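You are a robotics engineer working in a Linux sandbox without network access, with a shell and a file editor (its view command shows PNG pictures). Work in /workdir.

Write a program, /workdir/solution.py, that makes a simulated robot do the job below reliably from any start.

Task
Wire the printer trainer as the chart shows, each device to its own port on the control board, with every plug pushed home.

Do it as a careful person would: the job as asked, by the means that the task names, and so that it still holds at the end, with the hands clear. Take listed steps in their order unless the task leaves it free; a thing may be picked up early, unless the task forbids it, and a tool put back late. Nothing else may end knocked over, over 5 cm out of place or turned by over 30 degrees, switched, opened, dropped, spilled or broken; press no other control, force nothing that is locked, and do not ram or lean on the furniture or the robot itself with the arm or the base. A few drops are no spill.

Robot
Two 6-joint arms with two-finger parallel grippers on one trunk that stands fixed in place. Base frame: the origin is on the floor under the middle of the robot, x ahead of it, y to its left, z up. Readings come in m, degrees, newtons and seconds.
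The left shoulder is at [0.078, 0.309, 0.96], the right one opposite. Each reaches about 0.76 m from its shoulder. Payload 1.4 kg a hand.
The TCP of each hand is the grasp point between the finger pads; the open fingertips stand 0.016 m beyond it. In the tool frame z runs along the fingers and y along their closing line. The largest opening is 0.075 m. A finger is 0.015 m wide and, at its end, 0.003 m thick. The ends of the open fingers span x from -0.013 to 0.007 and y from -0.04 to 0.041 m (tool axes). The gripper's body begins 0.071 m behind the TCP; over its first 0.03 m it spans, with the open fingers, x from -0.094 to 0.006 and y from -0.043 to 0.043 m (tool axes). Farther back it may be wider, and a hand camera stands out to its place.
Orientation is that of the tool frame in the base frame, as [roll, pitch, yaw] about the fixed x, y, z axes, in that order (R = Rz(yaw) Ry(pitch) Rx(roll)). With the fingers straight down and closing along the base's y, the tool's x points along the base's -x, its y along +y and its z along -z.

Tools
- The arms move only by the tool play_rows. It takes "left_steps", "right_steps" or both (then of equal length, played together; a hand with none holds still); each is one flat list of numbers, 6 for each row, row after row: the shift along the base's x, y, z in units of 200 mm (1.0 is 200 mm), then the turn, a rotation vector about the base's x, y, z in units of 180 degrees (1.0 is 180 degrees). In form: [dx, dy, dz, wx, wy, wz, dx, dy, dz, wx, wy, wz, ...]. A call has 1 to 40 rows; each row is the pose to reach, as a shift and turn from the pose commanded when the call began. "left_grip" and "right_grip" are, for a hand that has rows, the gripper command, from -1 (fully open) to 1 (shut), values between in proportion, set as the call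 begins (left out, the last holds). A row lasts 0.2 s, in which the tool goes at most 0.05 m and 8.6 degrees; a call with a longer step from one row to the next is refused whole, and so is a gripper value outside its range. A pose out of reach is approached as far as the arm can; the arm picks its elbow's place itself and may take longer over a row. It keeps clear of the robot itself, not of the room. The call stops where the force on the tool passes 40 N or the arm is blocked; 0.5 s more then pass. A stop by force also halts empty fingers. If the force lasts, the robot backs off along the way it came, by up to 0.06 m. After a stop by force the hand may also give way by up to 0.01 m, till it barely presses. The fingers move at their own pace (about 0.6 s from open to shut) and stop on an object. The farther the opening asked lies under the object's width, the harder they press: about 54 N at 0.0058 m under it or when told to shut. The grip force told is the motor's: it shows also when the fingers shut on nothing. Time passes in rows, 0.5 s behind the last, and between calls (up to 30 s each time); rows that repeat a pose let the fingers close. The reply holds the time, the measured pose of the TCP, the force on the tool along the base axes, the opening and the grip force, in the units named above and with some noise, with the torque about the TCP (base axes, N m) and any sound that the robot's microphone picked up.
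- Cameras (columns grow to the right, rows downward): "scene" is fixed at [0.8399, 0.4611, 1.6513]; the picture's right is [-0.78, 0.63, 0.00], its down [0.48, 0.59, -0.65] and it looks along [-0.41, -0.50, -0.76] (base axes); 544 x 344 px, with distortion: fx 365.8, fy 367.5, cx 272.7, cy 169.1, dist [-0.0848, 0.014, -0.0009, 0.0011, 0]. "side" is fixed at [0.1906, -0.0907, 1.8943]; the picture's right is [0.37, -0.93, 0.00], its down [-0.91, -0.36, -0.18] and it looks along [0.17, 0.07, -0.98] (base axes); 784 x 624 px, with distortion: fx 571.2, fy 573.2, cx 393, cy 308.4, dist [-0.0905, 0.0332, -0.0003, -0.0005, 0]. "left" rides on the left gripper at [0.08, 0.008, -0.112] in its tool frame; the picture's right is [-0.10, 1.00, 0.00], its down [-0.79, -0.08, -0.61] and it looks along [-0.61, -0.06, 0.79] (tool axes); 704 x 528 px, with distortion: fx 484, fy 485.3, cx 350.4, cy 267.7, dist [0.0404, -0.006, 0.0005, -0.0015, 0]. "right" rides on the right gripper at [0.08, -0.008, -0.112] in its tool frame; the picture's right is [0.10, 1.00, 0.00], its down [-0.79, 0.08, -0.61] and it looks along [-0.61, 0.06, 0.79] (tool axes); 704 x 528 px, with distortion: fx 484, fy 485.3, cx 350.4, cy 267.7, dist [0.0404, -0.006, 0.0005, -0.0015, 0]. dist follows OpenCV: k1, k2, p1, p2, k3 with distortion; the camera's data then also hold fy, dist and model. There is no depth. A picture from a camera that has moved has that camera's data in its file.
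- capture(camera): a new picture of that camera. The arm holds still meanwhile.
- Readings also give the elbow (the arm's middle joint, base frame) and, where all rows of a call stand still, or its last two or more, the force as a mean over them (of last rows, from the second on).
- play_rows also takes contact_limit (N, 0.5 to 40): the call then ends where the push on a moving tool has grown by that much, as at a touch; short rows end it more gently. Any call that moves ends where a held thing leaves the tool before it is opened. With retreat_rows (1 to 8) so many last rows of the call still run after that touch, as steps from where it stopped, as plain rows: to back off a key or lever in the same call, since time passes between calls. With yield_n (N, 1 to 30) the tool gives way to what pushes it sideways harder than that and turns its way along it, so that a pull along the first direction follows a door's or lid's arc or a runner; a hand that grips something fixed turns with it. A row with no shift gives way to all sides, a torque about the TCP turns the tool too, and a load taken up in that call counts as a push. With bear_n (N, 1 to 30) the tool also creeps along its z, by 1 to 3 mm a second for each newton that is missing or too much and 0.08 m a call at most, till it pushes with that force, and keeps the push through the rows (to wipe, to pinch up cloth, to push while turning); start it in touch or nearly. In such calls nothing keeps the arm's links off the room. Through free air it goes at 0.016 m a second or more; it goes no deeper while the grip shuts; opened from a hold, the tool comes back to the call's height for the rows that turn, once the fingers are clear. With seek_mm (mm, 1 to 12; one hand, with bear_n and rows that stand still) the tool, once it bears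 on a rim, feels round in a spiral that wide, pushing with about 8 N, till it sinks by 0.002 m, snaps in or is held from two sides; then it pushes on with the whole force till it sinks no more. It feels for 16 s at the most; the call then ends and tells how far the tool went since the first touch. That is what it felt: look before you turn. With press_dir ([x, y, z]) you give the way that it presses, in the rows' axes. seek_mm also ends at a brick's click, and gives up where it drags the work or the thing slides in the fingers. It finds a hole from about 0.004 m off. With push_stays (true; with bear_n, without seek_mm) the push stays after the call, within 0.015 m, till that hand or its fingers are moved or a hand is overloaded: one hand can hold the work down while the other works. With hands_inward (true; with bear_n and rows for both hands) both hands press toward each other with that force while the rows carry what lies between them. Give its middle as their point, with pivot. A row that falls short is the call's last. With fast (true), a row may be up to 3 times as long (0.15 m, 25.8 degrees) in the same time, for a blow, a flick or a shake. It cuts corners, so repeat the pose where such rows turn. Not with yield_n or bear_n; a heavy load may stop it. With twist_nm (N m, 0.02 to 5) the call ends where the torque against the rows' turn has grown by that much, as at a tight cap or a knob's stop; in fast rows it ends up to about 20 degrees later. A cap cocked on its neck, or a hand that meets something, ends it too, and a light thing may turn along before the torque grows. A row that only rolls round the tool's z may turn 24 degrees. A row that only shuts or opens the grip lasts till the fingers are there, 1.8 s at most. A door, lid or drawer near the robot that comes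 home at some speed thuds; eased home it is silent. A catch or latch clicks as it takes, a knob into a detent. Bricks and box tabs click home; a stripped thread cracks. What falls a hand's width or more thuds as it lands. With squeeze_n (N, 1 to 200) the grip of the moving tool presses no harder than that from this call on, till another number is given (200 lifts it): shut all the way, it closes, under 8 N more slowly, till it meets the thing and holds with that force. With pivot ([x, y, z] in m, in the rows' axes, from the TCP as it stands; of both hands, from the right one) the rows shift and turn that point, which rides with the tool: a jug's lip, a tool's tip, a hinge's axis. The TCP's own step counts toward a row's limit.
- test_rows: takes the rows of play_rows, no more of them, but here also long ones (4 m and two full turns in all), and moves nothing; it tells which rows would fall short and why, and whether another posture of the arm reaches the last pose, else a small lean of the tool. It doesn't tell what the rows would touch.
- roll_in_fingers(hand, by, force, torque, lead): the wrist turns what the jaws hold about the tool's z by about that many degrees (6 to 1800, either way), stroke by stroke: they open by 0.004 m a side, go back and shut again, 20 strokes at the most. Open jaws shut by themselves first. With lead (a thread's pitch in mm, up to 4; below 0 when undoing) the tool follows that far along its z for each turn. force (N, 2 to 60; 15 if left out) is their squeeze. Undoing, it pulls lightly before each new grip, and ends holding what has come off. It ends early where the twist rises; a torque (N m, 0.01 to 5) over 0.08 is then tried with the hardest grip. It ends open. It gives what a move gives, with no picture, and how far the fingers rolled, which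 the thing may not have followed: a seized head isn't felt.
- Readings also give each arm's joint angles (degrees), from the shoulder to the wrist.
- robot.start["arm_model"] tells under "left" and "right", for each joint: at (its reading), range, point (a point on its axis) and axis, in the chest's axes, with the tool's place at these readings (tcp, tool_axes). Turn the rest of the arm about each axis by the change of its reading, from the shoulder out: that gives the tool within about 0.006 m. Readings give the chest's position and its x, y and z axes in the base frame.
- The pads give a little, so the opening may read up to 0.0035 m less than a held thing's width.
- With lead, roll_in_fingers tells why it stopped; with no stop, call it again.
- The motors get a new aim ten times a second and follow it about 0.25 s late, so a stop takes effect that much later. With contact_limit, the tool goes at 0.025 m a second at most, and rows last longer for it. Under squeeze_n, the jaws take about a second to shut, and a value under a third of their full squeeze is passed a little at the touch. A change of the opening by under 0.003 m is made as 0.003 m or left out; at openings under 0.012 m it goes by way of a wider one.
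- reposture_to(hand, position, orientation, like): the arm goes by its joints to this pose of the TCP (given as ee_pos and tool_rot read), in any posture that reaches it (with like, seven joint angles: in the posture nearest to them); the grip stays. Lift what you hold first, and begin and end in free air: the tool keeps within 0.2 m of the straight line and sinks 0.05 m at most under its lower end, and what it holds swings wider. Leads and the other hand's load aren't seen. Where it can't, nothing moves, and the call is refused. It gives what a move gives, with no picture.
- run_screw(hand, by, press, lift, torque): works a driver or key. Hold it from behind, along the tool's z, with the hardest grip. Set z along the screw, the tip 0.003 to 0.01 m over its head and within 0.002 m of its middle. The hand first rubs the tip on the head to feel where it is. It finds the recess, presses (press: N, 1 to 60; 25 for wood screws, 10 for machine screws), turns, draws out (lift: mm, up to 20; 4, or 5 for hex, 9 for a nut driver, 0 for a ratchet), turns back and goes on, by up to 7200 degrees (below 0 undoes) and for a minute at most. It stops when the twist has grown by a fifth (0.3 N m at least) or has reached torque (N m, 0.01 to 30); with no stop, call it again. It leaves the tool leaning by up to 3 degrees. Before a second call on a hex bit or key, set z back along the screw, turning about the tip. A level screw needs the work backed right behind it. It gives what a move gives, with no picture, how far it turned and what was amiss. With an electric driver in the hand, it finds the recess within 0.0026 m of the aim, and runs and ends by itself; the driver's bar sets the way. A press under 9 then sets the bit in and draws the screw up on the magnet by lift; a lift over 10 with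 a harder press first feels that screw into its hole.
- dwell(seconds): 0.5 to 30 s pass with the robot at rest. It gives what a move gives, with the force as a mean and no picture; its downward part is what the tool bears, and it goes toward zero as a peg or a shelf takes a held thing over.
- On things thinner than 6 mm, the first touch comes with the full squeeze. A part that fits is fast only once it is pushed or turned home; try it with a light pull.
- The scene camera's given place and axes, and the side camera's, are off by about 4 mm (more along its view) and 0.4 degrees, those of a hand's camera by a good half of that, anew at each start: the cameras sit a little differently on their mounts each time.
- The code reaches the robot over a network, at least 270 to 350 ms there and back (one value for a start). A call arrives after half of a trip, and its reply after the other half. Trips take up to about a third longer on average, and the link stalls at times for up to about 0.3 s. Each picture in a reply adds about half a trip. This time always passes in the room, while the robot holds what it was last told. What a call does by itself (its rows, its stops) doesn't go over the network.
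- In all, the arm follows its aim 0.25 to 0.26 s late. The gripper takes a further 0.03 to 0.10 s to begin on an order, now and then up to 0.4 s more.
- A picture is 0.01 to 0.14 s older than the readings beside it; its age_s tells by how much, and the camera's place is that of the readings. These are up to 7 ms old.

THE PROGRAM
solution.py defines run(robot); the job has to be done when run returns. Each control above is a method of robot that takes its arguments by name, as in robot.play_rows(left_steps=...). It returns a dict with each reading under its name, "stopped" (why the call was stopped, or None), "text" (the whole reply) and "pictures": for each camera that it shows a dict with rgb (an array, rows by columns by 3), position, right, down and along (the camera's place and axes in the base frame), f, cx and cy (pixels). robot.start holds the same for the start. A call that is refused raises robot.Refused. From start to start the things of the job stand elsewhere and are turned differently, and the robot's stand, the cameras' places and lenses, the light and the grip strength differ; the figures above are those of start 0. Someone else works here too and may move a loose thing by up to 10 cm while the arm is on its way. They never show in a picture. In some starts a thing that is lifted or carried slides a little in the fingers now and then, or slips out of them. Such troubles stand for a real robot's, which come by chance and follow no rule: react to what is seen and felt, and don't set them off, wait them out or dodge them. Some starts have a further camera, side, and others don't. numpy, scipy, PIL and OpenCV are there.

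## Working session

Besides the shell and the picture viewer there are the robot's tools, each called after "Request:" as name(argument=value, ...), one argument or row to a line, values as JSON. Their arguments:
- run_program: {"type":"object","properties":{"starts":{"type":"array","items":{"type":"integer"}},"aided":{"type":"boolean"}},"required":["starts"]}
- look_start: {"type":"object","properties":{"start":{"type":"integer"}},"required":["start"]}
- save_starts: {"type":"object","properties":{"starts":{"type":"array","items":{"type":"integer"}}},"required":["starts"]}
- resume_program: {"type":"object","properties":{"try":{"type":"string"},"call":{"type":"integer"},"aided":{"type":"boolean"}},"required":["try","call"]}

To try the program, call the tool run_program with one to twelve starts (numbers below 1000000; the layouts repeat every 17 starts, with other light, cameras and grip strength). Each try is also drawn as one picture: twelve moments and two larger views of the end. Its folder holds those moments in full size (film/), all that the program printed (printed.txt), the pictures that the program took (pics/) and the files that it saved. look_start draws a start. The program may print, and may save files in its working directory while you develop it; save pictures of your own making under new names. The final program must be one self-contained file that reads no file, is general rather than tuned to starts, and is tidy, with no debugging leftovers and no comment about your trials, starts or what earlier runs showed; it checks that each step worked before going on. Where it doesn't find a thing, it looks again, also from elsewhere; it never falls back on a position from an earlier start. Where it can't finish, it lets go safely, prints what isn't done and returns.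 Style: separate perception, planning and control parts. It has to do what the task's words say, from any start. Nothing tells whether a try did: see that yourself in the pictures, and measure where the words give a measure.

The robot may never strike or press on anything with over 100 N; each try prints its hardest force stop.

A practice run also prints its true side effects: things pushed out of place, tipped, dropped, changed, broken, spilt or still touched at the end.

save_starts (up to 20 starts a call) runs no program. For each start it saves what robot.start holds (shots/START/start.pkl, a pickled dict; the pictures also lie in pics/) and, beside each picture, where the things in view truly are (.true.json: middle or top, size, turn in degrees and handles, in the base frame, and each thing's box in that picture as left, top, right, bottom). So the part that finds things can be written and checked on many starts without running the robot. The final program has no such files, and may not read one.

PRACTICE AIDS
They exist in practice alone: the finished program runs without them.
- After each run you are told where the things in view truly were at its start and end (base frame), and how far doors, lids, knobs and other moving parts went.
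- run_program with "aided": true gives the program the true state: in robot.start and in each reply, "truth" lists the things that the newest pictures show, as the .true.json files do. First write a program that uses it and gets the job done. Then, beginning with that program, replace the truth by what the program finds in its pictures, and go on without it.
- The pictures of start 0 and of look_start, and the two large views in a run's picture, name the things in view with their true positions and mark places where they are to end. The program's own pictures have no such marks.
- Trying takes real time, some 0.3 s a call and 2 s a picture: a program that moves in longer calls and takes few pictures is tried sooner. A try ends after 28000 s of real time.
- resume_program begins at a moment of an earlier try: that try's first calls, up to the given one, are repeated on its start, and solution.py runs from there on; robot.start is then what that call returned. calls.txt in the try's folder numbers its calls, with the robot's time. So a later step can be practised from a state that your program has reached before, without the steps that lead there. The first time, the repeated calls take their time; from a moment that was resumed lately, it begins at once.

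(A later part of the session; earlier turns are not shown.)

```bash
cd /workdir && wc -l src/*.py && cat dev/hook.py && cat dev/mk3.sh
```

```text
   424 src/a_models.py
   282 src/b_views.py
   467 src/c_plugs.py
    95 src/d_cables.py
   553 src/e_planning.py
   233 src/f_control.py
   697 src/g_task.py
  2751 total


import traceback
LOG=[]; ROBOT=[None]; STACK=[]
def P(*a): print('%4d %6.1f'%(ROBOT[0].n,ROBOT[0].t),'  '*len(STACK),*a)
def mm(x): return np.round(np.asarray(x)*1e3,1)
def ang(F):
    z=F[:3,2]; d=np.arctan2(z[1],z[0]); dip=np.arcsin(np.clip(-z[2],-1,1)); M=plug_turn(d,dip).T@F[:3,:3]; return np.round(np.r_[d,dip,(np.arctan2(M[1,0],M[0,0])+np.pi/4)%np.pi-np.pi/4]/DEG)
def hl(T): return np.round([bearing(np.cross(T[:3,1],UP))/DEG,np.arcsin(np.clip(T[2,0]/np.hypot(T[2,0],T[2,2]),-1,1))/DEG,np.arcsin(T[2,1])/DEG])
def truth_near(job,p):
    T=ROBOT[0].truth
    if not T: return ''
    if CENTRE[0] is None:
        B=job.arms[0].calibration.trainer; CENTRE[0]=np.array([round((B[0,3]-.01)/.05)*.05+.01,round((B[1,3]-.01)/.05)*.05+.01,.74])
    c=[(np.array(t['centre'])-CENTRE[0],t) for t in T if 'plug' in t['name']]
    if not c: return ''
    c,t=min(c,key=lambda c:norm(c[0]-p)); return '[err %s yaw %s tilt %s]'%(mm(p-c),t['yaw'],t['tilt']) if norm(p-c)<.025 else '[no truth]'
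CENTRE=[None]
def sp(job,p): return '%s %s %s q%.2f/%s %s %s'%(p.colour,mm(p.middle()).round(),ang(p.frame),p.quality,getattr(p,'views',''),truth_near(job,p.middle()),np.round(getattr(p,'why',[]),3) if hasattr(p,'why') else '')
def sh(h): return 'hold %s %.1f%s%s'%(mm(h.middle),h.angle/DEG,' side'*bool(h.sideways),' G'*bool(h.gauged)) if h else 'none'
def wrap(cls,name,before=None,after=None):
    f=getattr(cls,name)
    def g(self,*a,**k):
        if before: P(name,before(self,*a,**k))
        STACK.append(name); t=time.process_time()
        try: r=f(self,*a,**k)
        except Setback as e: STACK.pop(); P('!!',name,e) if not hasattr(e,'told') else None; e.told=1; raise
        STACK.pop()
        if after:
            o=after(self,r,*a,**k)
            if o is not None: P(name,'->',o)
        return r
    setattr(cls,name,g)
def logged(job,s):
    v=s.view; a=job.arm
    LOG.append(dict(n=ROBOT[0].n,hand=a.hand,pose=v.pose,tool=v.tool,registered=v.registered,gap=a.gap,white=s.white,mount=a.calibration.mount(),filled=[k.filled for k in job.scene.sockets],chart=job.scene.chart,stack=list(STACK),truth=ROBOT[0].truth,
        hold=job.hold and (job.hold.colour,job.hold.middle,job.hold.angle,job.hold.sideways),state=a.calibration.state,trainer=a.calibration.trainer,q=a.q,loose=[(p.colour,p.frame) for p in job.scene.loose],before=[(p.colour,p.frame) for p in job.before]))
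    return '%s %s %s %s share %.2f step %s'%(a.hand,mm(v.tool[:3,3]).round(),hl(v.tool),'' if v.registered else 'UNREG',getattr(v,'share',0),mm(norm(v.step[:3])))
wrap(Job,'look',None,logged)
wrap(Job,'round',lambda j,s,a:'======== %s anchor %s'%([k.name for k in s],a and a.name))
wrap(Job,'locate_chart',None,lambda j,r:None if j.scene.chart is None else (mm(j.scene.chart[:3,3]),round(bearing(j.scene.chart[:3,2])/DEG)))
wrap(Job,'check_sockets',lambda j:'',lambda j,r:' '.join('%s:%s'%(k.name,'*'*int(k.filled)+'!'*int(k.proud)) for k in j.scene.sockets))
FITS=[]
_fit_seated=fit_seated
def fit_seated(s,v):
    r=_fit_seated(s,v); FITS.append('%.2f/%.1f'%(r[0],r[1]*1e3)); return r
def checked(j,r,s):
    o=' '.join(FITS); n=len(FITS); FITS.clear()
    if n>1 or 'release' in STACK: return '%s %s %s%s %s'%(s.name,o,'filled' if s.filled else 'EMPTY',' PROUD'*bool(s.proud),truth_near(j,s.mouth+9.5*MM*UP))
wrap(Job,'check_socket',None,checked)
wrap(Job,'release',None,None)
wrap(Job,'note_plugs',None,lambda j,r,c,*a:''.join('\n'+' '*22+sp(j,p) for p in r) if r else None)
wrap(Job,'mates',None,lambda j,r,a,ps,*x:([np.round(p.why,3).tolist() for p in ps if hasattr(p,'why')],[ps.index(p) for p in r]))
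wrap(Job,'choose_move',None,lambda j,r,*a:'%s UNPLUG cost %.1f %s'%(r[0].hand,r[2].cost,sh(r[2].hold)) if r[1] is None else '%s %s cost %.1f ] 0.0 RAKE %s %s %s'%(r[0].hand,mm(r[1].middle()).round(),r[2].cost,hl(r[2].tools[0]),mm(r[2].tools[0][:3,3]),mm(r[2].tools[-1][:3,3])) if isinstance(r[2],Rake) else '%s %s cost %.1f %s %s open %.0f %s'%(r[0].hand,mm(r[1].middle()).round(),r[2].cost,hl(r[2].tool),sh(r[2].hold),r[2].opening*1e3,'CABLE'*r[2].by_cable))
wrap(Job,'take',lambda j,*a:'',lambda j,r,*a:'gap %.1f'%(j.arm.gap*1e3))
wrap(Job,"inspect",None,lambda j,r,s,*a,**k:'%s q%.2f tip %s gap %.1f %s'%(sh(j.hold),j.quality,mm(carry(s.view.tool,[j.hold.tip()])[0]),j.arm.gap*1e3,truth_near(j,carry(s.view.tool,[j.hold.middle])[0])))
wrap(Job,'refind',None,lambda j,r,*a:sp(j,r))
wrap(Job,'approach',None,lambda j,r,*a:'%s %s'%(hl(r[1].tool),sh(r[1].hold)))
wrap(Arm,'restate',lambda a:(a.command-a.q)/DEG,lambda a,r:((a.command-a.q)/DEG,a.adrift))
wrap(Job,'pivot',lambda j,*a:'')
wrap(Job,'lay_out',None,lambda j,r,p,t:'%s %s bend %d %s'%(mm(r).round(),hl(t),j.hold.bend,'AWAY'*j.awkward))
wrap(Job,'unplug',None,lambda j,r,*a:r)
wrap(Job,'search',None,lambda j,r,*a:'%d views %d found'%(len(j.sights),len(r)))
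DIAG=True
def diag(j,s):
    if not DIAG: return ''
    for cam in (j.arm.hand,'scene'):
        r=ROBOT[0].capture(camera=cam); j.arm.heard+=str(r.get('heard','')); T=r.get('truth')
        if T is None: return ''
        truth_near(j,s.mouth)
        c=[(np.array(t['centre'])-CENTRE[0]-s.mouth-9.5*MM*UP,t) for t in T if 'plug' in t['name']]
        c=[x for x in c if norm(x[0])<.025]
        if c:
            c,t=min(c,key=lambda c:norm(c[0])); return 'TRUE %s yaw %.0f tilt %d'%(mm(c).round(),(t['yaw']+90)%180-90,t['tilt'])
    return 'TRUE none'
wrap(Job,'push_home',None,lambda j,r,s:('SNAP ' if 'snap' in j.arm.heard else 'MISS ')+diag(j,s))
wrap(Job,'feel',None,lambda j,r,w:'%s wall %s %d'%('missed' if r is None else mm((r.spot-w.spot)@w.normal),mm(w.spot).round(),bearing(w.normal)/DEG))
wrap(Job,'swivel',None,lambda j,r,w,g:'goal %.0f %s'%(g/DEG,sh(j.hold)))
wrap(Job,'gauge',None,lambda j,r,s:sh(j.hold))
wrap(Job,'sweep',None,lambda j,r,s:j.sweeps)
wrap(Job,'insert',None,lambda j,r,*a:r and 'SEATED '+r.name)
wrap(Arm,'sink',None,lambda a,r,by:'%.0f %s'%(by*1e3,r))
wrap(Job,'enter',None,lambda j,r,s,e:'%s %s %s %s'%(s.name,r,mm(j.tip_from(s)),diag(j,s)+' slid %d %s'%(j.slid[0],mm(j.slid[1]))))
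wrap(Job,'lay_down',lambda j,*a:'',lambda j,r,*a:sp(j,j.scene.loose[-1]))
wrap(Job,'park',None,None)
wrap(Arm,'lower',None,lambda a,r,pt,pl,*x,**k:'off %s F %s'%(mm(carry(a.tool(),[pt])[0]-pl),a.force))
wrap(Arm,'press',None,lambda a,r,q,pt,F:'%d tip %s'%(-F[-1][2],mm(carry(a.tool(),[pt])[0])))
wrap(Arm,'shove',None,lambda a,r,g,p,F:'%.1f off %s %s F %s'%(norm(np.reshape(F,(-1,3))[-1]),mm(offset(a.tool()@pose(SWIVEL),g[-1]@pose(SWIVEL))[:3]),hl(a.tool()),a.force))
wrap(Arm,'jaws',None,lambda a,r,*x:'gap %.1f'%(a.gap*1e3) if x[1:2]==(20,) else None)
wrap(Arm,'travel',None,lambda a,r,*x,**k:'lag %s F %s'%((a.command-a.q)/DEG,a.force) if abs((a.command-a.q)/FRICTION_LAG).max()>2.5 and k.get('hold',2) or norm(a.force)>12 else None)
_read=Arm.read
def read(self,reply):
    if reply.get('heard') and ROBOT[0]: P('HEARD',reply['heard'])
    _read(self,reply)
Arm.read=read
_realign=realign_plug
def realign_plug(p,s):
    r=_realign(p,s); P('realign',mm(r.middle()-p.middle()),'q%.2f'%r.quality) if r.quality<.5 or norm(r.middle()-p.middle())>.002 else None; return r
_run=run
ORDER=None
def run(robot):
    if ORDER and int(abs(robot.start['left_ee_pos'][0])*1e4)%2:
        make=make_connections
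        globals()['make_connections']=lambda:make()[::-1]
    _run2(robot)
def _run2(robot):
    sys.stdout=open('out.txt','w',buffering=1); ROBOT[0]=Count(robot); t=time.process_time()
    try: _run(ROBOT[0])
    except Exception: print(traceback.format_exc())
    finally:
        pickle.dump(LOG,open('log.pkl','wb')); import resource; P('end, cpu %.0f real %.0f mem %.0f'%(time.process_time()-t,time.time()-T0,resource.getrusage(0).ru_maxrss/1e3))
FAKE=False
_fs2=fit_seated
def fit_seated(s,v):
    r=_fs2(s,v); return (r[0],3e-3) if FAKE and s.filled and s.snags==0 else r
cd /workdir; cat src/*.py dev/dbg.py dev/hook.py > solution.py; for a in "$@"; do echo "$a" >> solution.py; done; python3 -c "exec(open('solution.py').read())"
```

```bash
cd /workdir && cat src/g_task.py
```

```text
# ========================================================================================== TASK

MOST_ROUNDS = 120


def bell(points, middle, width):
    """A normal density over the table."""
    return np.exp(-0.5 * (norm((points - middle)[:, :2], axis=1) / width) ** 2) / width ** 2


def wiggle(pushes, across):
    """Forces that push down while they circle."""
    return np.outer(pushes, -UP) + across * level(np.arange(len(pushes)) * np.pi / 3)


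def times_at(plug, places):
    """How many of the places are that of the plug."""
    return sum(norm(plug.middle() - place) < 12 * MM for place in places)


class Job:
    """Wires the trainer, one plug a round, with one arm at a time."""

    def __init__(self, robot):
        self.robot, self.scene = robot, Scene()
        self.arms = [Arm(robot, hand) for hand in ('right', 'left')]
        self.arm = None  # the one at work
        self.hold = None  # what it holds
        self.sights = []  # the pictures of this round
        self.before = []  # the loose plugs as they lay when a lead was begun
        self.spent = []  # tool poses from which nothing came since the last plug went home
        self.phantoms = []  # places where a plug seemed to be and was not
        self.sought = []  # places of the plugs that were gone for since then
        self.layouts = []  # spots where the free end of this lead has been let down
        self.wide = False  # whether the last of these was far aside
        self.awkward = False  # whether this lead bends away from the robot
        self.fruitless = 0  # rounds since a plug last went home
        self.checked = False  # whether it is known which sockets hold a plug
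        self.sweeps = 0

    # ------------------------------------------------------------------------------------ getting about

    def relief(self, without=None):
        return self.scene.relief([plug for plug in self.scene.loose if plug is not without])

    def room(self):
        """The working arm's room; it has less to spare than is kept when planning ahead."""
        return Room(self.arm.calibration, self.relief(), 1.5 * DEG)

    def use(self, arm):
        if arm is not self.arm:
            self.park()
            self.arm = arm

    def park(self):
        """Draws the working arm back to its own side."""
        if self.arm is not None:
            side, room = 1 if self.arm.hand == 'left' else -1, self.room()
            postures = grid(side * np.arange(50, -21, -5), [-5], [85], [84], [90], [-20 * side]) * DEG
            free = (room.clearance(self.arm.calibration.tool(postures), FULL_OPENING) > 0) & room.arm_clear(postures)
            self.arm.travel(room.relief, postures[free.argmax()], FREE_HEIGHT, hold=0)
            self.arm = None

    def look(self):
        return self.arm.look(self.scene, self.hold)

    def view(self, spots, earlier, arms=None, facing=UP):
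        """Takes the picture that tells most of these spots."""
        relief, plans = self.relief(), []
        for arm in arms or self.arms:
            posture, worth = plan_view(Room(arm.calibration, relief), arm.blank, spots, earlier, arm.q, facing)
            plans.append((worth * (1 if arm is self.arm else 0.6), arm, posture))
        worth, arm, posture = max(plans, key=lambda plan: plan[0])
        if worth == 0:
            raise Setback('no camera can be brought to bear')
        self.use(arm)
        arm.travel(relief, posture, FREE_HEIGHT)
        if abs(arm.gap - LOOKING_GAP) > 3 * MM:
            arm.jaws(LOOKING_GAP)
        if any('pop' in other.heard for other in self.arms):
            raise Setback('a plug has come out')
        return self.look()

    def bring(self, tool):
        """Carries the held plug to a tool pose, and comes down on it from above."""
        arm = self.arm
        change = offset(tool, arm.tool())
        if norm(change[:2]) < 35 * MM and norm(change[3:]) < 30 * DEG:
            arm.rise(max(change[2], 0) + 8 * MM, hold=0)
            arm.line(shifted(tool, (max(-change[2], 0) + 8 * MM) * UP), hold=0)
        else:
            arm.travel(self.relief(), shifted(tool, 16 * MM * UP), CARRYING_HEIGHT, hold=0)
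        arm.line(tool, 5 * MM)
        arm.relax()

    def crowding(self, points):
        return crowding(self.sights, points)

    # ------------------------------------------------------------------------------------ finding things

    def locate_trainer(self):
        views = [View(picture) for picture in self.robot.start['pictures'].values()]
        for arm, inward in itertools.product(self.arms, (0.3, 0.7, 1.1)):
            if find_trainer(views) is None:
                home, side = arm.q, 1 if arm.hand == 'left' else -1
                arm.follow([np.array([-side * inward, 0, 1.3, 1.3, np.pi / 2, 0])])
                views.append(arm.capture())
                arm.follow([home])
        trainer = find_trainer(views)
        if trainer is None:
            raise Setback('the trainer was not found')
        for arm in self.arms:
            arm.calibration = Calibration(arm.kinematics, trainer, arm.mount)

    def calibrate(self, arm):
        """Looks at the trainer from several sides, so that the arm learns where it truly is."""
        spots, sights = np.array([socket.mouth + 8 * MM * UP for socket in self.scene.sockets]), []
        while arm.calibration.pictures < 4:
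            if len(sights) == 10:
                raise Setback(f'the {arm.hand} camera does not make out the trainer')
            sights.append(self.view(spots, sights, [arm]))
        return [sight for sight in sights if sight.view.registered][1:]

    def locate_chart(self):
        spots, sights = grid([0.19, 0.26], np.linspace(-0.2, 0.2, 9), [0.05]), []
        scene, known = self.scene, self.scene.chart
        for _ in range(4):
            sights.append(self.view(spots, sights, facing=-level(0.0)))
            scene.chart = find_chart(sights)
            if scene.chart is not None:
                return
            scene.chart = known

    def check_sockets(self):
        for _ in range(6):
            unseen = [socket.mouth for socket in self.scene.sockets if len(showing_best(self.sights, socket.mouth + 10 * MM * UP)) < 2]
            if unseen:
                self.sights.append(self.view(unseen + 30 * MM * UP, self.sights))
        for socket in self.scene.sockets:
            self.check_socket(socket)
        self.checked = True

    def check_socket(self, socket, most=1.7 * MM):
        """Sees whether a socket holds a plug, and one that stands no higher than the most.

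        What is not as believed is looked at all round.
        """
        quality, rise = fit_seated(socket, self.sights)
        for count in range(5):
            if quality > 0.25 and rise < (most - 0.5 * MM if count == 0 else 1.2 * MM) if socket.filled else quality < 0:
                break
            spots = Plug(socket.colour, seated(socket)).solid() + 6 * MM * UP
            self.sights.append(self.view(spots, self.sights, facing=unit(level(2.4 * count) + 0.6 * UP)))
            quality, rise = fit_seated(socket, self.sights)
        socket.filled = bool(quality > (0.05 if socket.filled else 0.2))
        socket.proud = bool(socket.filled and rise > most)

    def note_plugs(self, colour, places, relief):
        """Finds the loose plugs of a colour in this round's pictures, and forgets those that are gone."""
        open_sockets = sum(not socket.filled and socket.colour == colour for socket in self.scene.sockets)
        plugs = find_plugs(colour, self.sights, places, relief, open_sockets)
        for plug in plugs:
            plug.quality *= 0.5 ** times_at(plug, self.phantoms)

        def settled(old):
            return (any(norm(old.middle() - plug.middle()) < 12 * MM for plug in plugs)
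                    or len(showing_best(self.sights, old.middle())) > 1 and norm(places - old.middle(), axis=1).min() < 8 * MM)

        self.scene.loose = [old for old in self.scene.loose if old.colour != colour or not settled(old)] + plugs
        return plugs

    def first_survey(self):
        relief = self.scene.relief()
        places = resting_places(relief, np.array([-0.22, -0.42]), np.array([0.24, 0.42]), 22 * MM)
        for side in (1, -1):
            spots = grid(np.linspace(-0.17, 0.17, 12), side * np.linspace(0.22, 0.31, 4), [8 * MM])
            for _ in range(3):
                self.sights.append(self.view(spots, self.sights))
        for colour in COLOURS:
            self.note_plugs(colour, places, relief)

    def prior(self, places, socket, anchor):
        """How likely each place is for the plug that goes into a socket."""
        if anchor is not None:
            return bell(places, anchor.mouth, 0.11) + 2 * bell(places, socket.mouth if anchor.free_end is None else anchor.free_end, 0.04)
        known = sorted((plug for plug in self.scene.loose if plug.colour == socket.colour),
                       key=lambda plug: norm(plug.middle() - socket.mouth))
        known = [plug for plug in known if norm(plug.middle() - known[0].middle()) < 0.2]
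        return 0.15 * bell(places, 0 * UP, 0.3) + sum(
            bell(places, plug.middle(), 0.12 if times_at(plug, self.sought) else 0.03) / len(known) for plug in known)

    def search(self, socket, anchor):
        """Looks round for plugs that may go into the socket; with an anchor, for the other end of its lead.

        A lone plug that was gone for in vain does not end the search, for its lead's other end may lie better.
        """
        colour, relief, self.sights = socket.colour, self.scene.relief(), []
        places, most = resting_places(relief, *TABLE, 45 * MM), 12
        if anchor is not None:
            places, most = places[norm(places - anchor.mouth, axis=1) < CABLE_LENGTH - 0.03], 7
        prior, votes, focus = self.prior(places, socket, anchor), np.zeros(len(places)), None
        for count in range(1, most + 1):
            spots = focus.solid() + 6 * MM * UP if focus else draw_spots(places, prior * np.exp(np.clip(4 * votes, -3, 4)))
            self.sights.append(self.view(spots, self.sights))
            votes += blob_votes(self.sights[-1], colour, places)
            if count > 1:
                plugs = self.note_plugs(colour, places, relief)
                plugs = plugs if anchor is None else self.mates(anchor, plugs, relief, count)
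                sure = [plug for plug in plugs if plug.quality > (1.3 if count < 0.7 * most else 0.8)
                        and len(showing_best(self.sights, plug.middle())) > 1]
                if sure and (anchor is not None or len(sure) > 1 or not times_at(sure[0], self.sought)):
                    break
                focus = next((plug for plug in plugs if plug not in sure and focus is None), None)
        return sure

    def mates(self, anchor, plugs, relief, views):
        """The plug that is the other end of the lead in the anchor socket, if it can be told yet.

        Where only one such lead is begun, a mistake shows when the last one is lifted: a plug is pulled out.
        """
        fills = [port.filled + device.filled for port, device in self.scene.connections if port.colour == anchor.colour]
        if not plugs or sum(fills) == 2 * len(fills) - 1:
            return plugs[:1]
        odds = mate_odds(anchor, plugs, self.before, self.sights, relief)
        best, second = np.sort(np.r_[odds, -1])[:-3:-1]
        return [plugs[odds.argmax()]] if best - second > 6.5 - 0.4 * views * (fills.count(1) == 1) and best > 1 else []

    # ------------------------------------------------------------------------------------ handling a plug

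    def bias(self, tools):
        """Cost of trying again what has not worked."""
        return sum(1.5 * np.exp(-(norm(tools[:, :3, 3] - other[:3, 3], axis=1) / 0.025) ** 2
                                - (norm(tools[:, :3, :3] - other[:3, :3], axis=(1, 2)) / 0.6) ** 2) for other in self.spent)

    def choose_move(self, plugs, sockets, anchor, pullable):
        """The cheapest way for either arm to get on: (arm, plug, grasp or rake); with no plug, the pullable socket's is meant."""
        relief, options = self.scene.relief(), []
        for colour in COLOURS:
            if plugs and colour != plugs[0].colour:
                places = [resting_places(relief, plug.middle() - 0.06, plug.middle() + 0.06, 30 * MM) for plug in plugs]
                self.note_plugs(colour, np.concatenate(places), relief)
        for plug, arm in itertools.product(plugs, self.arms):
            course = Trail(plug.frame, plug.colour, self.sights, relief, 0.22).course()
            plug.bend, course = lead_bend(plug, self.scene.loose, course) * (anchor is None), course[:21]
            grasp, raking = self.best_grasp(arm, plug, course, sockets, anchor, self.bias), relaying_cost(plug, sockets) + 4
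            options.append((arm, plug, grasp))
            if anchor is None and (grasp is None or grasp.cost > raking):
                rake = plan_rake(Room(arm.calibration, self.relief(plug)), course, self.bias)
                options.append((arm, plug, rake and replace(rake, cost=raking + rake.cost)))
        if pullable is not None:
            pullable.filled = False
            relief, pullable.filled = self.relief(), True
            grasps = [plan_unplugging(Room(arm.calibration, relief, 1.5 * DEG), pullable, self.crowding, self.bias) for arm in self.arms]
            cost = 10.5 - self.fruitless + len(self.layouts) + 3 * self.awkward
            options += [(arm, None, replace(grasp, cost=cost + 0.3 * grasp.cost)) for arm, grasp in zip(self.arms, grasps)]
        options = [option for option in options if option[2] is not None and np.isfinite(option[2].cost)]
        if not options:
            raise Setback('no hand can get at the plug' if plugs else f'no loose {sockets[0].colour} plug was found')
        return min(options, key=lambda option: option[2].cost + 0.3 * (option[0] is not self.arm)
                   + (option[1] is not None and times_at(option[1], self.sought)))

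    def best_grasp(self, arm, plug, course, sockets, anchor, bias):
        """A grasp by the plug's body or, failing that, by its cable's course."""
        room, rest = Room(arm.calibration, self.relief(plug)), [sight.without([plug]) for sight in self.sights]
        outlook, best = Outlook(room, plug, sockets, anchor), None
        for cable in (None, *cable_stretches(course)):
            grasp = plan_grasp(room, plug, course, outlook, lambda points: crowding(rest, points), bias, cable)
            if grasp is not None and (best is None or grasp.cost < best.cost):
                best = grasp
            if best is not None and best.cost < outlook.relaying + 3:
                break
        return best

    def rake(self, rake):
        arm = self.arm
        self.spent.append(rake.tools[0])
        arm.travel(self.relief(), shifted(rake.tools[0], 20 * MM * UP), FREE_HEIGHT, opening=0)
        arm.line(shifted(rake.tools[0], 4 * MM * UP), 6 * MM)
< truncated lines 281-397 >
            if self.hold.angle < angle + 5 * DEG:
                return
        cost, wall = plan_pivot(room, self.hold, angle, arm.tool()[:3, 3], socket, anchor, self.crowding, self.bias)
        if not np.isfinite(cost):
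            raise Setback('there is no wall to tip the plug against')
        self.spent.append(wall.against(self.hold, self.hold.angle))
        self.bring(shifted(self.spent[-1], wall.normal * 9 * MM + 3 * MM * UP))
        self.inspect(self.look())
        felt = self.feel(replace(wall, spot=wall.spot - min(tries, 2) * 0.8 * MM * UP))
        if felt is not None:
            arm.jaws(0, 1, 4)
            try:
                self.swivel(felt, angle - max(tries - 1, 0) * 3 * DEG)
            finally:
                arm.jaws(0)
        arm.line(shifted(arm.tool(), wall.normal * 10 * MM + 8 * MM * UP))
        self.inspect(self.look())

    def feel(self, wall):
        """Moves the plug's lip up to a wall; gives the wall as it was felt, or None if it was missed."""
        arm, hold = self.arm, self.hold
        goal, lip = wall.against(hold, hold.angle), hold.lip(hold.angle)
        apart, force = np.array([[9, 9, 5, 0, 0, 0], [0, 0, 0, 1, 2.5, 3]])
        arm.shove(shifted(goal, np.outer(apart, wall.normal) * MM), lip, np.outer(force, -wall.normal))
        apart = wall.apart(arm.tool(), hold, hold.angle)[0]
        arm.unload()
        return replace(wall, spot=wall.spot + apart * wall.normal) if abs(apart) < 9 * MM else None

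    def swivel(self, wall, goal):
        """Pushes the lightly held plug's lip against the wall, stroke by stroke, till the plug is at an angle.

        Each stroke slides the lip up the wall, which helps the plug round.  The wrist is a soft spring:
        what a stroke falls short tells how much force was missing.
        """
        arm, hold, angle, force = self.arm, self.hold, self.hold.angle, 2.2
        angles = np.arange(angle + 12 * DEG, goal - 25 * DEG, -DEG)
        lifts, pushes = np.array([[-1, -1, -1, -0.3, 0.4, 1], [0, 0, 1, 1, 1, 1]])
        high = np.clip(carry(arm.tool(), [hold.lip(angle)])[0, 2] - wall.spot[2], -2 * MM, 4 * MM) + 2 * MM
        for _ in range(10):
            steps = np.linspace(angle, max(angle - 12 * DEG, goal + 4 * DEG), 4)[[0, 0, 0, 1, 2, 3]]
            crept = 2 * MM * ramp(hold.angle - angle, 5 * DEG, 30 * DEG)  # into the fingers
            tools = shifted(wall.against(hold, steps), np.outer(lifts * wall.slide - high - crept, UP))
            arm.shove(tools, hold.lip(angle), np.outer(pushes, -force * wall.normal))
            angle = angles[abs(wall.apart(arm.tool(), hold, angles)).argmin()]
            self.hold = hold.turned(angle)
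            if angle < goal + 10 * DEG:
                break
            force = np.clip(force + WRIST_RATE * 18 * MM * (angle - steps[-1]), 1, 5.5)
            over = carry(arm.tool(), [hold.lip(angle)])[0, 2] - wall.spot[2] - wall.slide + crept
            high = np.clip(high + 0.7 * (over + 1.5 * MM), -5 * MM, 7 * MM)

    def insert(self, sockets, anchor):
        """Tries to push the plug home; gives the socket that it went into, or None if it has to be tipped anew."""
        arm, room, missed, laid = self.arm, self.room(), [], None
        most = max(SEATING_RANGE[1], plan_tipping(room, self.hold, sockets, arm.tool()[:3, 3])[2] + 8 * DEG)
        for _ in range(8):
            if not self.hold.gauged and self.hold.angle < most + 2 * DEG:
                self.gauge(anchor)
            if self.hold.angle < SEATING_RANGE[0]:
                raise Setback('the plug is tipped too far to be seen well')
            cost, entry = plan_seat(room, self.hold, sockets, arm.tool()[:3, 3], missed[1:])
            if self.hold.angle > most + 4 * DEG * bool(missed) or not np.isfinite(cost):
                return None
            socket, seat, over = entry.socket, entry.seat, shifted(entry.landing, 5 * MM * UP)
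            if anchor is None and laid is None:
                sockets, laid = [socket], self.lay_out(socket, over)
            if len(missed) > 1 or socket.snags:
                self.sweep(seat)
            self.bring(over)
            self.inspect(self.look())
            if not self.hold.gauged:
                continue
            entered = False
            arm.hears('snap')
            with suppress(Setback):
                entered = self.enter(Entry(self.hold, socket, seat, entry.side))
                if entered:
                    self.push_home(socket)
            arm.unload()
            if arm.hears('snap'):
                socket.free_end = laid
                return socket
            missed.append(seat)
            self.hold.gauged = entered and len(missed) % 2 == 1
        raise Setback('the plug does not go in')

    def takers(self, sockets, start, sideways=False):
        """The rooms of the arms that could get a plug into one of the sockets."""
        aimed, relief = pinched(sockets[0].colour, 75 * DEG, sideways), self.relief()
        rooms = [Room(arm.calibration, relief) for arm in self.arms]
        return [room for room in rooms if np.isfinite(plan_tipping(room, aimed, sockets, start)[0])]

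    def lay_out(self, port, tool):
        """Lifts the lead till its other end hangs free, and lets that down on the bare table; gives the spot."""
        arm, device = self.arm, dict(self.scene.connections)[port]
        self.wide = not (self.wide if self.layouts else self.hold.bend)
        path, spot = plan_layout(self.room(), arm.posture(tool), self.takers([device], port.mouth), device,
                                 self.wide, self.layouts, self.crowding)
        self.layouts, self.awkward = self.layouts + [spot], bool(bends_away(self.hold, tool))
        arm.travel(self.relief(), path[0], HANGING_HEIGHT, hold=5)
        arm.follow(path[1:], hold=0)
        return spot

    def sweep(self, seat):
        """Brushes the nose over a mouth, to clear it of any cable."""
        self.sweeps += 1
        ends = plan_sweep(self.room(), self.hold, seat, self.sweeps)
        if ends is not None:
            self.bring(ends[0])
            self.arm.shove(nudged(ends[0], np.outer(np.arange(1, 8) / 7, offset(ends[1], ends[0]))), PINCH, 0 * UP)

    def enter(self, entry):
        """Sets the nose's corner into the mouth, draws it into the hole's corner and stands the plug up there.

        Once the nose has met one wall, the push against that is eased so that it can slide along to the other.
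        """
        arm = self.arm
        landing, corner = (carry(tool, [entry.corner])[0] for tool in (entry.landing, entry.tools[0]))
        arm.lower(entry.corner, landing, 0.8 * MM, 0.3 * DEG)
        touching, shares = arm.q, np.ones(2)
        for forces in ([0, 0, 0, 1, 2, 2.7, 3], [3, 4, 4.7, 5], [5, 5, 5]):
            arm.press(touching, entry.corner, np.outer(forces, shares @ entry.ways) - 1.3 * UP)
            off = carry(arm.tool(), [entry.corner])[0] - corner
            short = -entry.ways @ off
            self.slid = forces[-1] + (forces[0] == 5), -short, off[2]
            if short.max() < 1.3 * MM or abs(off).max() > 9 * MM:
                break
            shares = 1 - 0.7 * ramp(short.max() - short, 0, 1.5 * MM)
        if abs(off).max() > 7 * MM:
            return False
        tools = shifted(entry.tools[1:], off - np.outer(np.linspace(1, 3.5, 6), MM * UP))
        arm.shove(tools, entry.corner, np.outer(np.linspace(2.6, 1, 6), entry.ways.sum(0)) - 5 * UP)
        return abs(self.tip_from(entry.socket)[:2]).max() < 5.5 * MM

    def tip_from(self, socket):
        return carry(self.arm.tool(), [self.hold.tip()])[0] - socket.mouth

    def push_home(self, socket):
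        """Presses the plug down until it snaps; if need be once more, after letting it settle in looser fingers."""
        arm = self.arm
        if self.bear_down(socket):
            arm.play(arm.q, hold=2)
            arm.jaws(0, 1, 4)
            try:
                arm.press(arm.q, self.hold.tip(), wiggle([2] * 7, 2))
            finally:
                arm.jaws(0)
            self.bear_down(socket)

    def bear_down(self, socket):
        """Presses ever harder with a wiggle; tells whether the plug is left stuck in the hole."""
        arm = self.arm
        touching, sunk = arm.q, self.tip_from(socket)[2]
        with suppress(Setback):  # a stop on force is as good an end of a push as any
            for pushes in ([5, 7, 8, 9, 10, 11, 12], [14, 16, 16], [18, 20, 20], [22, 24, 24], [26, 28, 28], [12, 3]):
                arm.press(touching, self.hold.tip(), wiggle(pushes, 2 * (pushes[-1] > 3)))
                off = self.tip_from(socket)
                if 'snap' in arm.heard or abs(off[:2]).max() > 4 * MM + 0.2 * MM * pushes[-1] or off[2] < sunk - 14 * MM:
                    return False
        off = self.tip_from(socket)
        return 'snap' not in arm.heard and abs(off[:2]).max() < 4.5 * MM and off[2] < max(sunk - 0.8 * MM, -1 * MM)

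    def let_go(self, opening):
        self.hold = None
        self.arm.jaws(opening)
        self.arm.rise(0.035, 10 * MM, hold=0)

    def lay_down(self, sockets, anchor):
        """Lays the held plug where it can be taken well next time."""
        arm, room, hold = self.arm, self.room(), self.hold
        start = arm.tool()[:3, 3]
        tool = plan_rest(room, hold, start, self.takers(sockets, start, hold.sideways), sockets, anchor, self.crowding, self.bias)
        if tool is not None and arm.gap > 1.5 * MM:
            self.spent.append(tool)
            with suppress(Setback):
                arm.travel(room.relief, shifted(tool, 8 * MM * UP), CARRYING_HEIGHT)
                arm.sink(11 * MM)
            arm.unload()
        self.scene.loose.append(Plug(hold.colour, arm.tool() @ hold.frame()))
        if anchor is not None:
            anchor.free_end = self.scene.loose[-1].middle()
        self.let_go(plug_width(hold.colour) + 10 * MM)
        arm.jaws(8 * MM, 10, 5)
        wedged = arm.gap > 10 * MM
        if wedged:
            with suppress(Setback):
                arm.sink(0.035)
        self.let_go(45 * MM if wedged else 18 * MM)

    # ------------------------------------------------------------------------------------ the rounds

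    def free_ports(self, colour):
        return [port for port, device in self.scene.connections if port.colour == colour and not (port.filled or device.filled)]

    def next_task(self):
        """The sockets that the next plug may go into, and the socket that holds its lead's other end, if any."""
        for pair in self.scene.connections:
            for socket, other in (pair, pair[::-1]):
                if socket.proud and socket.snags < 3:
                    return [socket], other if other.filled else None
        begun = [sorted(pair, key=lambda socket: socket.filled) for pair in self.scene.connections if pair[0].filled != pair[1].filled]
        if begun:
            empty, anchor = min(begun, key=lambda pair: pair[1].free_end is None)
            return [empty], anchor
        return next(filter(None, map(self.free_ports, COLOURS)), []), None

    def round(self, sockets, anchor):
        """Gets a plug into the hand, and pushes it home or else lays it down somewhere better.

        A plug that stands proud is pulled out and seated again.  So is the first plug of a lead whose free end
        cannot be found or reached, which lays the lead out anew.
        """
        colour, proud = sockets[0].colour, sockets[0].proud
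        sockets[0].snags += proud
        if anchor is None and colour != 'black':
            self.locate_chart()
        plugs, pullable = ([], sockets[0]) if proud else (self.search(sockets[0], anchor), anchor)
        arm, plug, move = self.choose_move(plugs, sockets, anchor, pullable)
        self.fruitless += 1
        if anchor is None or plug is None:
            self.before = [other for other in self.scene.loose if other.colour == colour and other not in plugs[:bool(anchor)]]
        else:
            anchor.free_end = plug.middle()
        if plug is not None:
            self.sought.append(plug.middle())
        self.use(arm)
        if isinstance(move, Rake):
            return self.rake(move)
        self.spent.append(move.tool)
        try:
            if plug is not None:
                taken = self.take(*self.approach(plug, move, sockets, anchor))
            elif proud:
                taken = self.unplug(pullable, move)
            else:
                sockets, anchor = self.free_ports(colour) + [pair[0] for pair in self.scene.connections if anchor in pair], None
                taken = self.unplug(pullable, move)
                if self.awkward or len(self.layouts) > 2:
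                    taken, self.layouts = False, []
            for tries in range(6 * taken):
                if tries:
                    self.pivot(sockets, anchor, tries - 1)
                socket = self.insert(sockets, anchor)
                if socket is not None:
                    return self.release(socket, anchor)
        finally:
            if self.hold is not None:
                self.lay_down(sockets, anchor)

    def release(self, socket, anchor):
        """Lets go of a plug that has snapped in, and sees whether it is home."""
        socket.filled, self.spent, self.sought, self.phantoms, self.fruitless = True, [], [], [], 0
        if anchor is not None:
            anchor.free_end, self.layouts = None, []
        self.let_go(max(self.arm.gap + 8 * MM, 18 * MM))
        self.sights = [self.look()]
        self.check_socket(socket, 1.2 * MM)

    def prepare(self):
        self.sights = []
        for arm in self.arms:
            self.sights += self.calibrate(arm)
        self.locate_chart()
        self.check_sockets()
        self.first_survey()

    def work(self):
        self.locate_trainer()
        prepared = False
        for _ in range(MOST_ROUNDS):
            try:
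                self.checked &= not any([arm.hears('pop') for arm in self.arms])
                if not prepared:
                    self.prepare()
                    prepared = True
                if not self.checked or not self.next_task()[0]:
                    self.sights = []
                    self.check_sockets()
                sockets, anchor = self.next_task()
                if not sockets:
                    return
                self.round(sockets, anchor)
            except Setback as setback:
                print(f'Trying again, as {setback}.')

    def finish(self):
        if self.hold is not None:
            self.let_go(45 * MM)
        self.park()


def run(robot):
    job = Job(robot)
    for step in (job.work, job.finish):
        try:
            step()
        except (Setback, robot.Refused) as setback:
            print(f'Stopped, as {setback}.')
    missing = [socket.name for socket in job.scene.sockets if not socket.filled or socket.proud]
    print('Not done: no plug is home in ' + ', '.join(missing) + '.' if missing else 'All plugs are home.')
```

```bash
cd /workdir && sed -n 278,400p src/g_task.py
```

```text
        self.spent.append(rake.tools[0])
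        arm.travel(self.relief(), shifted(rake.tools[0], 20 * MM * UP), FREE_HEIGHT, opening=0)
        arm.line(shifted(rake.tools[0], 4 * MM * UP), 6 * MM)
        try:
            arm.shove(rake.tools[np.r_[0, 0, 0:len(rake.tools)]], PINCH, -rake.push * UP)
            arm.line(shifted(arm.tool(), (rake.tools[-3] - rake.tools[-1])[:3, 3] + 3 * MM * UP), hold=0)
        finally:
            arm.rise(0.04)

    def refind(self, plug, sight):
        """The plug in a picture from close by, where the hand may have pushed it by its cable."""
        sight = sight.without([other for other in self.scene.loose if other is not plug])
        seen, relief = realign_plug(plug, sight), self.relief(plug)
        if seen.quality > 0.45:
            return seen
        places = resting_places(relief, plug.middle() - 0.08, plug.middle() + 0.08, 30 * MM)
        found = [other for other in find_plugs(plug.colour, [sight], places, relief, 1) if other.quality > seen.quality + 0.2]
        if not found and seen.quality < 0.2:
            self.phantoms.append(plug.middle())
            raise Setback('the plug is not where it was seen')
        return found[0] if found else seen

    def approach(self, plug, grasp, sockets, anchor):
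        """Brings the open fingers just over a plug, following it if it shifts; gives the plug and its grasp."""
        arm, room, height = self.arm, Room(self.arm.calibration, self.relief(plug)), 32 * MM
        arm.travel(room.relief, grasp.above(height), FREE_HEIGHT, opening=grasp.opening)
        for _ in range(0 if grasp.by_cable else 7):
            arm.relax()
            seen, now = self.refind(plug, self.look()), arm.tool()
            self.scene.loose[self.scene.loose.index(plug)], seen.bend = seen, plug.bend
            plug, shift, turned = seen, seen.middle() - plug.middle(), not np.allclose(seen.frame[:3, :3], plug.frame[:3, :3])
            grasp.tool = shifted(grasp.tool, shift)
            if turned or abs(shift @ now[:3, 1]) > 6 * MM or room.clearance(grasp.tool, grasp.opening) < -3 * MM:
                grasp = self.best_grasp(arm, plug, plug_tail(plug.frame)[None], sockets, anchor,
                                        lambda tools: 2 * norm(tools[:, :3, :3] - now[:3, :3], axis=(1, 2)))
                if grasp is None or norm(offset(grasp.tool, now)[3:]) > 50 * DEG:
                    raise Setback('the plug has turned away')
                height = 22 * MM
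                arm.line(shifted(now, max(grasp.tool[2, 3] + height - now[2, 3], 0) * UP), hold=0, opening=grasp.opening)
            elif height < 10 * MM and norm(shift) < 6 * MM:
                return plug, grasp
            else:
                height = 6 * MM
            arm.line(grasp.above(height), 6 * MM)
        if not grasp.by_cable:
            raise Setback('the plug keeps shifting')
        arm.line(grasp.above(6 * MM), 6 * MM)
        return plug, grasp

    def take(self, plug, grasp, widest=FULL_OPENING):
        """Closes the fingers on a plug or its cable and lifts it; tells whether the hold may do for seating it."""
        arm = self.arm
        arm.lower(PINCH, carry(grasp.above(-1.5 * MM), [PINCH])[0], 1.3 * MM)
        arm.relax()
        arm.jaws(0, 20, 6)
        least, most = (1.5 * MM, 6 * MM) if grasp.by_cable else (10 * MM, np.hypot(plug_width(plug.colour), PLUG_THICKNESS))
        if not least < arm.gap < min(most, widest):
            arm.jaws(grasp.opening)
            raise Setback('the fingers did not close on the plug')
        self.hold = replace(grasp.hold, gauged=True)
        self.scene.loose = [other for other in self.scene.loose if other is not plug]
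        arm.rise(0.035, opening=0, squeeze_n=200)
        if grasp.by_cable or self.hold.angle < 0:
            return False
        self.inspect(self.look())
        return True

    def unplug(self, socket, grasp):
        """Takes a seated plug out again; fingers that stay too far apart have caught a cable with it."""
        arm = self.arm
        arm.travel(self.relief(), grasp.above(45 * MM), FREE_HEIGHT, opening=grasp.opening)
        arm.relax()
        self.look()
        arm.line(grasp.above(6 * MM), 6 * MM)
        socket.filled, socket.proud, socket.free_end, self.checked = False, False, None, False
        taken = self.take(Plug(socket.colour, seated(socket)), grasp, grasp.hold.width() + (0.6 + 0.2 * self.fruitless) * MM)
        self.checked = arm.hears('pop')
        return taken

    def inspect(self, sight, floor=None):
        """Sees how the plug sits in the fingers."""
        arm, hold = self.arm, self.hold
        if arm.gap < PLUG_THICKNESS - 4 * MM:
            raise Setback('the plug has slipped out')
        misfits = abs(arm.gap + PAD_GIVE - np.array([plug_width(hold.colour), PLUG_THICKNESS]))
        hold, quality = fit_hold(replace(hold, sideways=misfits.argmin() == 1), sight, floor)
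        self.quality = quality
        if quality < 26 or hold.angle < SEATING_RANGE[1] and misfits.min() > 1.2 * MM:
            raise Setback('the plug does not sit well in the fingers')
        self.hold = hold

    def gauge(self, anchor):
        """Sets the nose down on a bare spot, which tells how far the plug stands out of the fingers."""
        arm = self.arm
        for _ in range(3):
            tool, floor = plan_touch(self.room(), self.hold, arm.tool(), anchor, self.crowding, self.bias)
            self.spent.append(tool)
            self.bring(shifted(tool, 8 * MM * UP))
            if not (arm.sink(carry(arm.tool(), [self.hold.tip()])[0, 2] - floor + 14 * MM) or arm.sink(16 * MM)):
                raise Setback('the plug met no ground')
            sight = self.look()
            arm.unload()
            if carry(sight.view.tool, finger_points(arm.gap, FINGERTIPS, 4))[:, 2].min() < floor + 1.5 * MM:
                raise Setback('the plug is too deep in the fingers')
            hold = self.hold
            self.inspect(sight, floor)
            if self.hold.middle[2] < FINGER[0, 0] + 8 * MM:
                return
            self.hold = replace(hold, gauged=False)  # it stood on something else
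        raise Setback('the plug could not be gauged')

    def pivot(self, sockets, anchor, tries):
        """Tips the plug in the fingers by pushing its nose against a side of the trainer or of a motor."""
        arm, room = self.arm, self.room()
        cost, socket, angle = plan_tipping(room, self.hold, sockets, arm.tool()[:3, 3])
        if not np.isfinite(cost) or not angle + 5 * DEG < self.hold.angle < 108 * DEG:
            self.scene.loose = [plug for plug in self.scene.loose if norm(plug.middle() - socket.mouth) > 0.06]  # may be gone
            raise Setback('this hand cannot get the plug to its socket')
        if not self.hold.gauged and self.hold.angle < 62 * DEG:
            self.gauge(anchor)
            if self.hold.angle < angle + 5 * DEG:
                return
        cost, wall = plan_pivot(room, self.hold, angle, arm.tool()[:3, 3], socket, anchor, self.crowding, self.bias)
```

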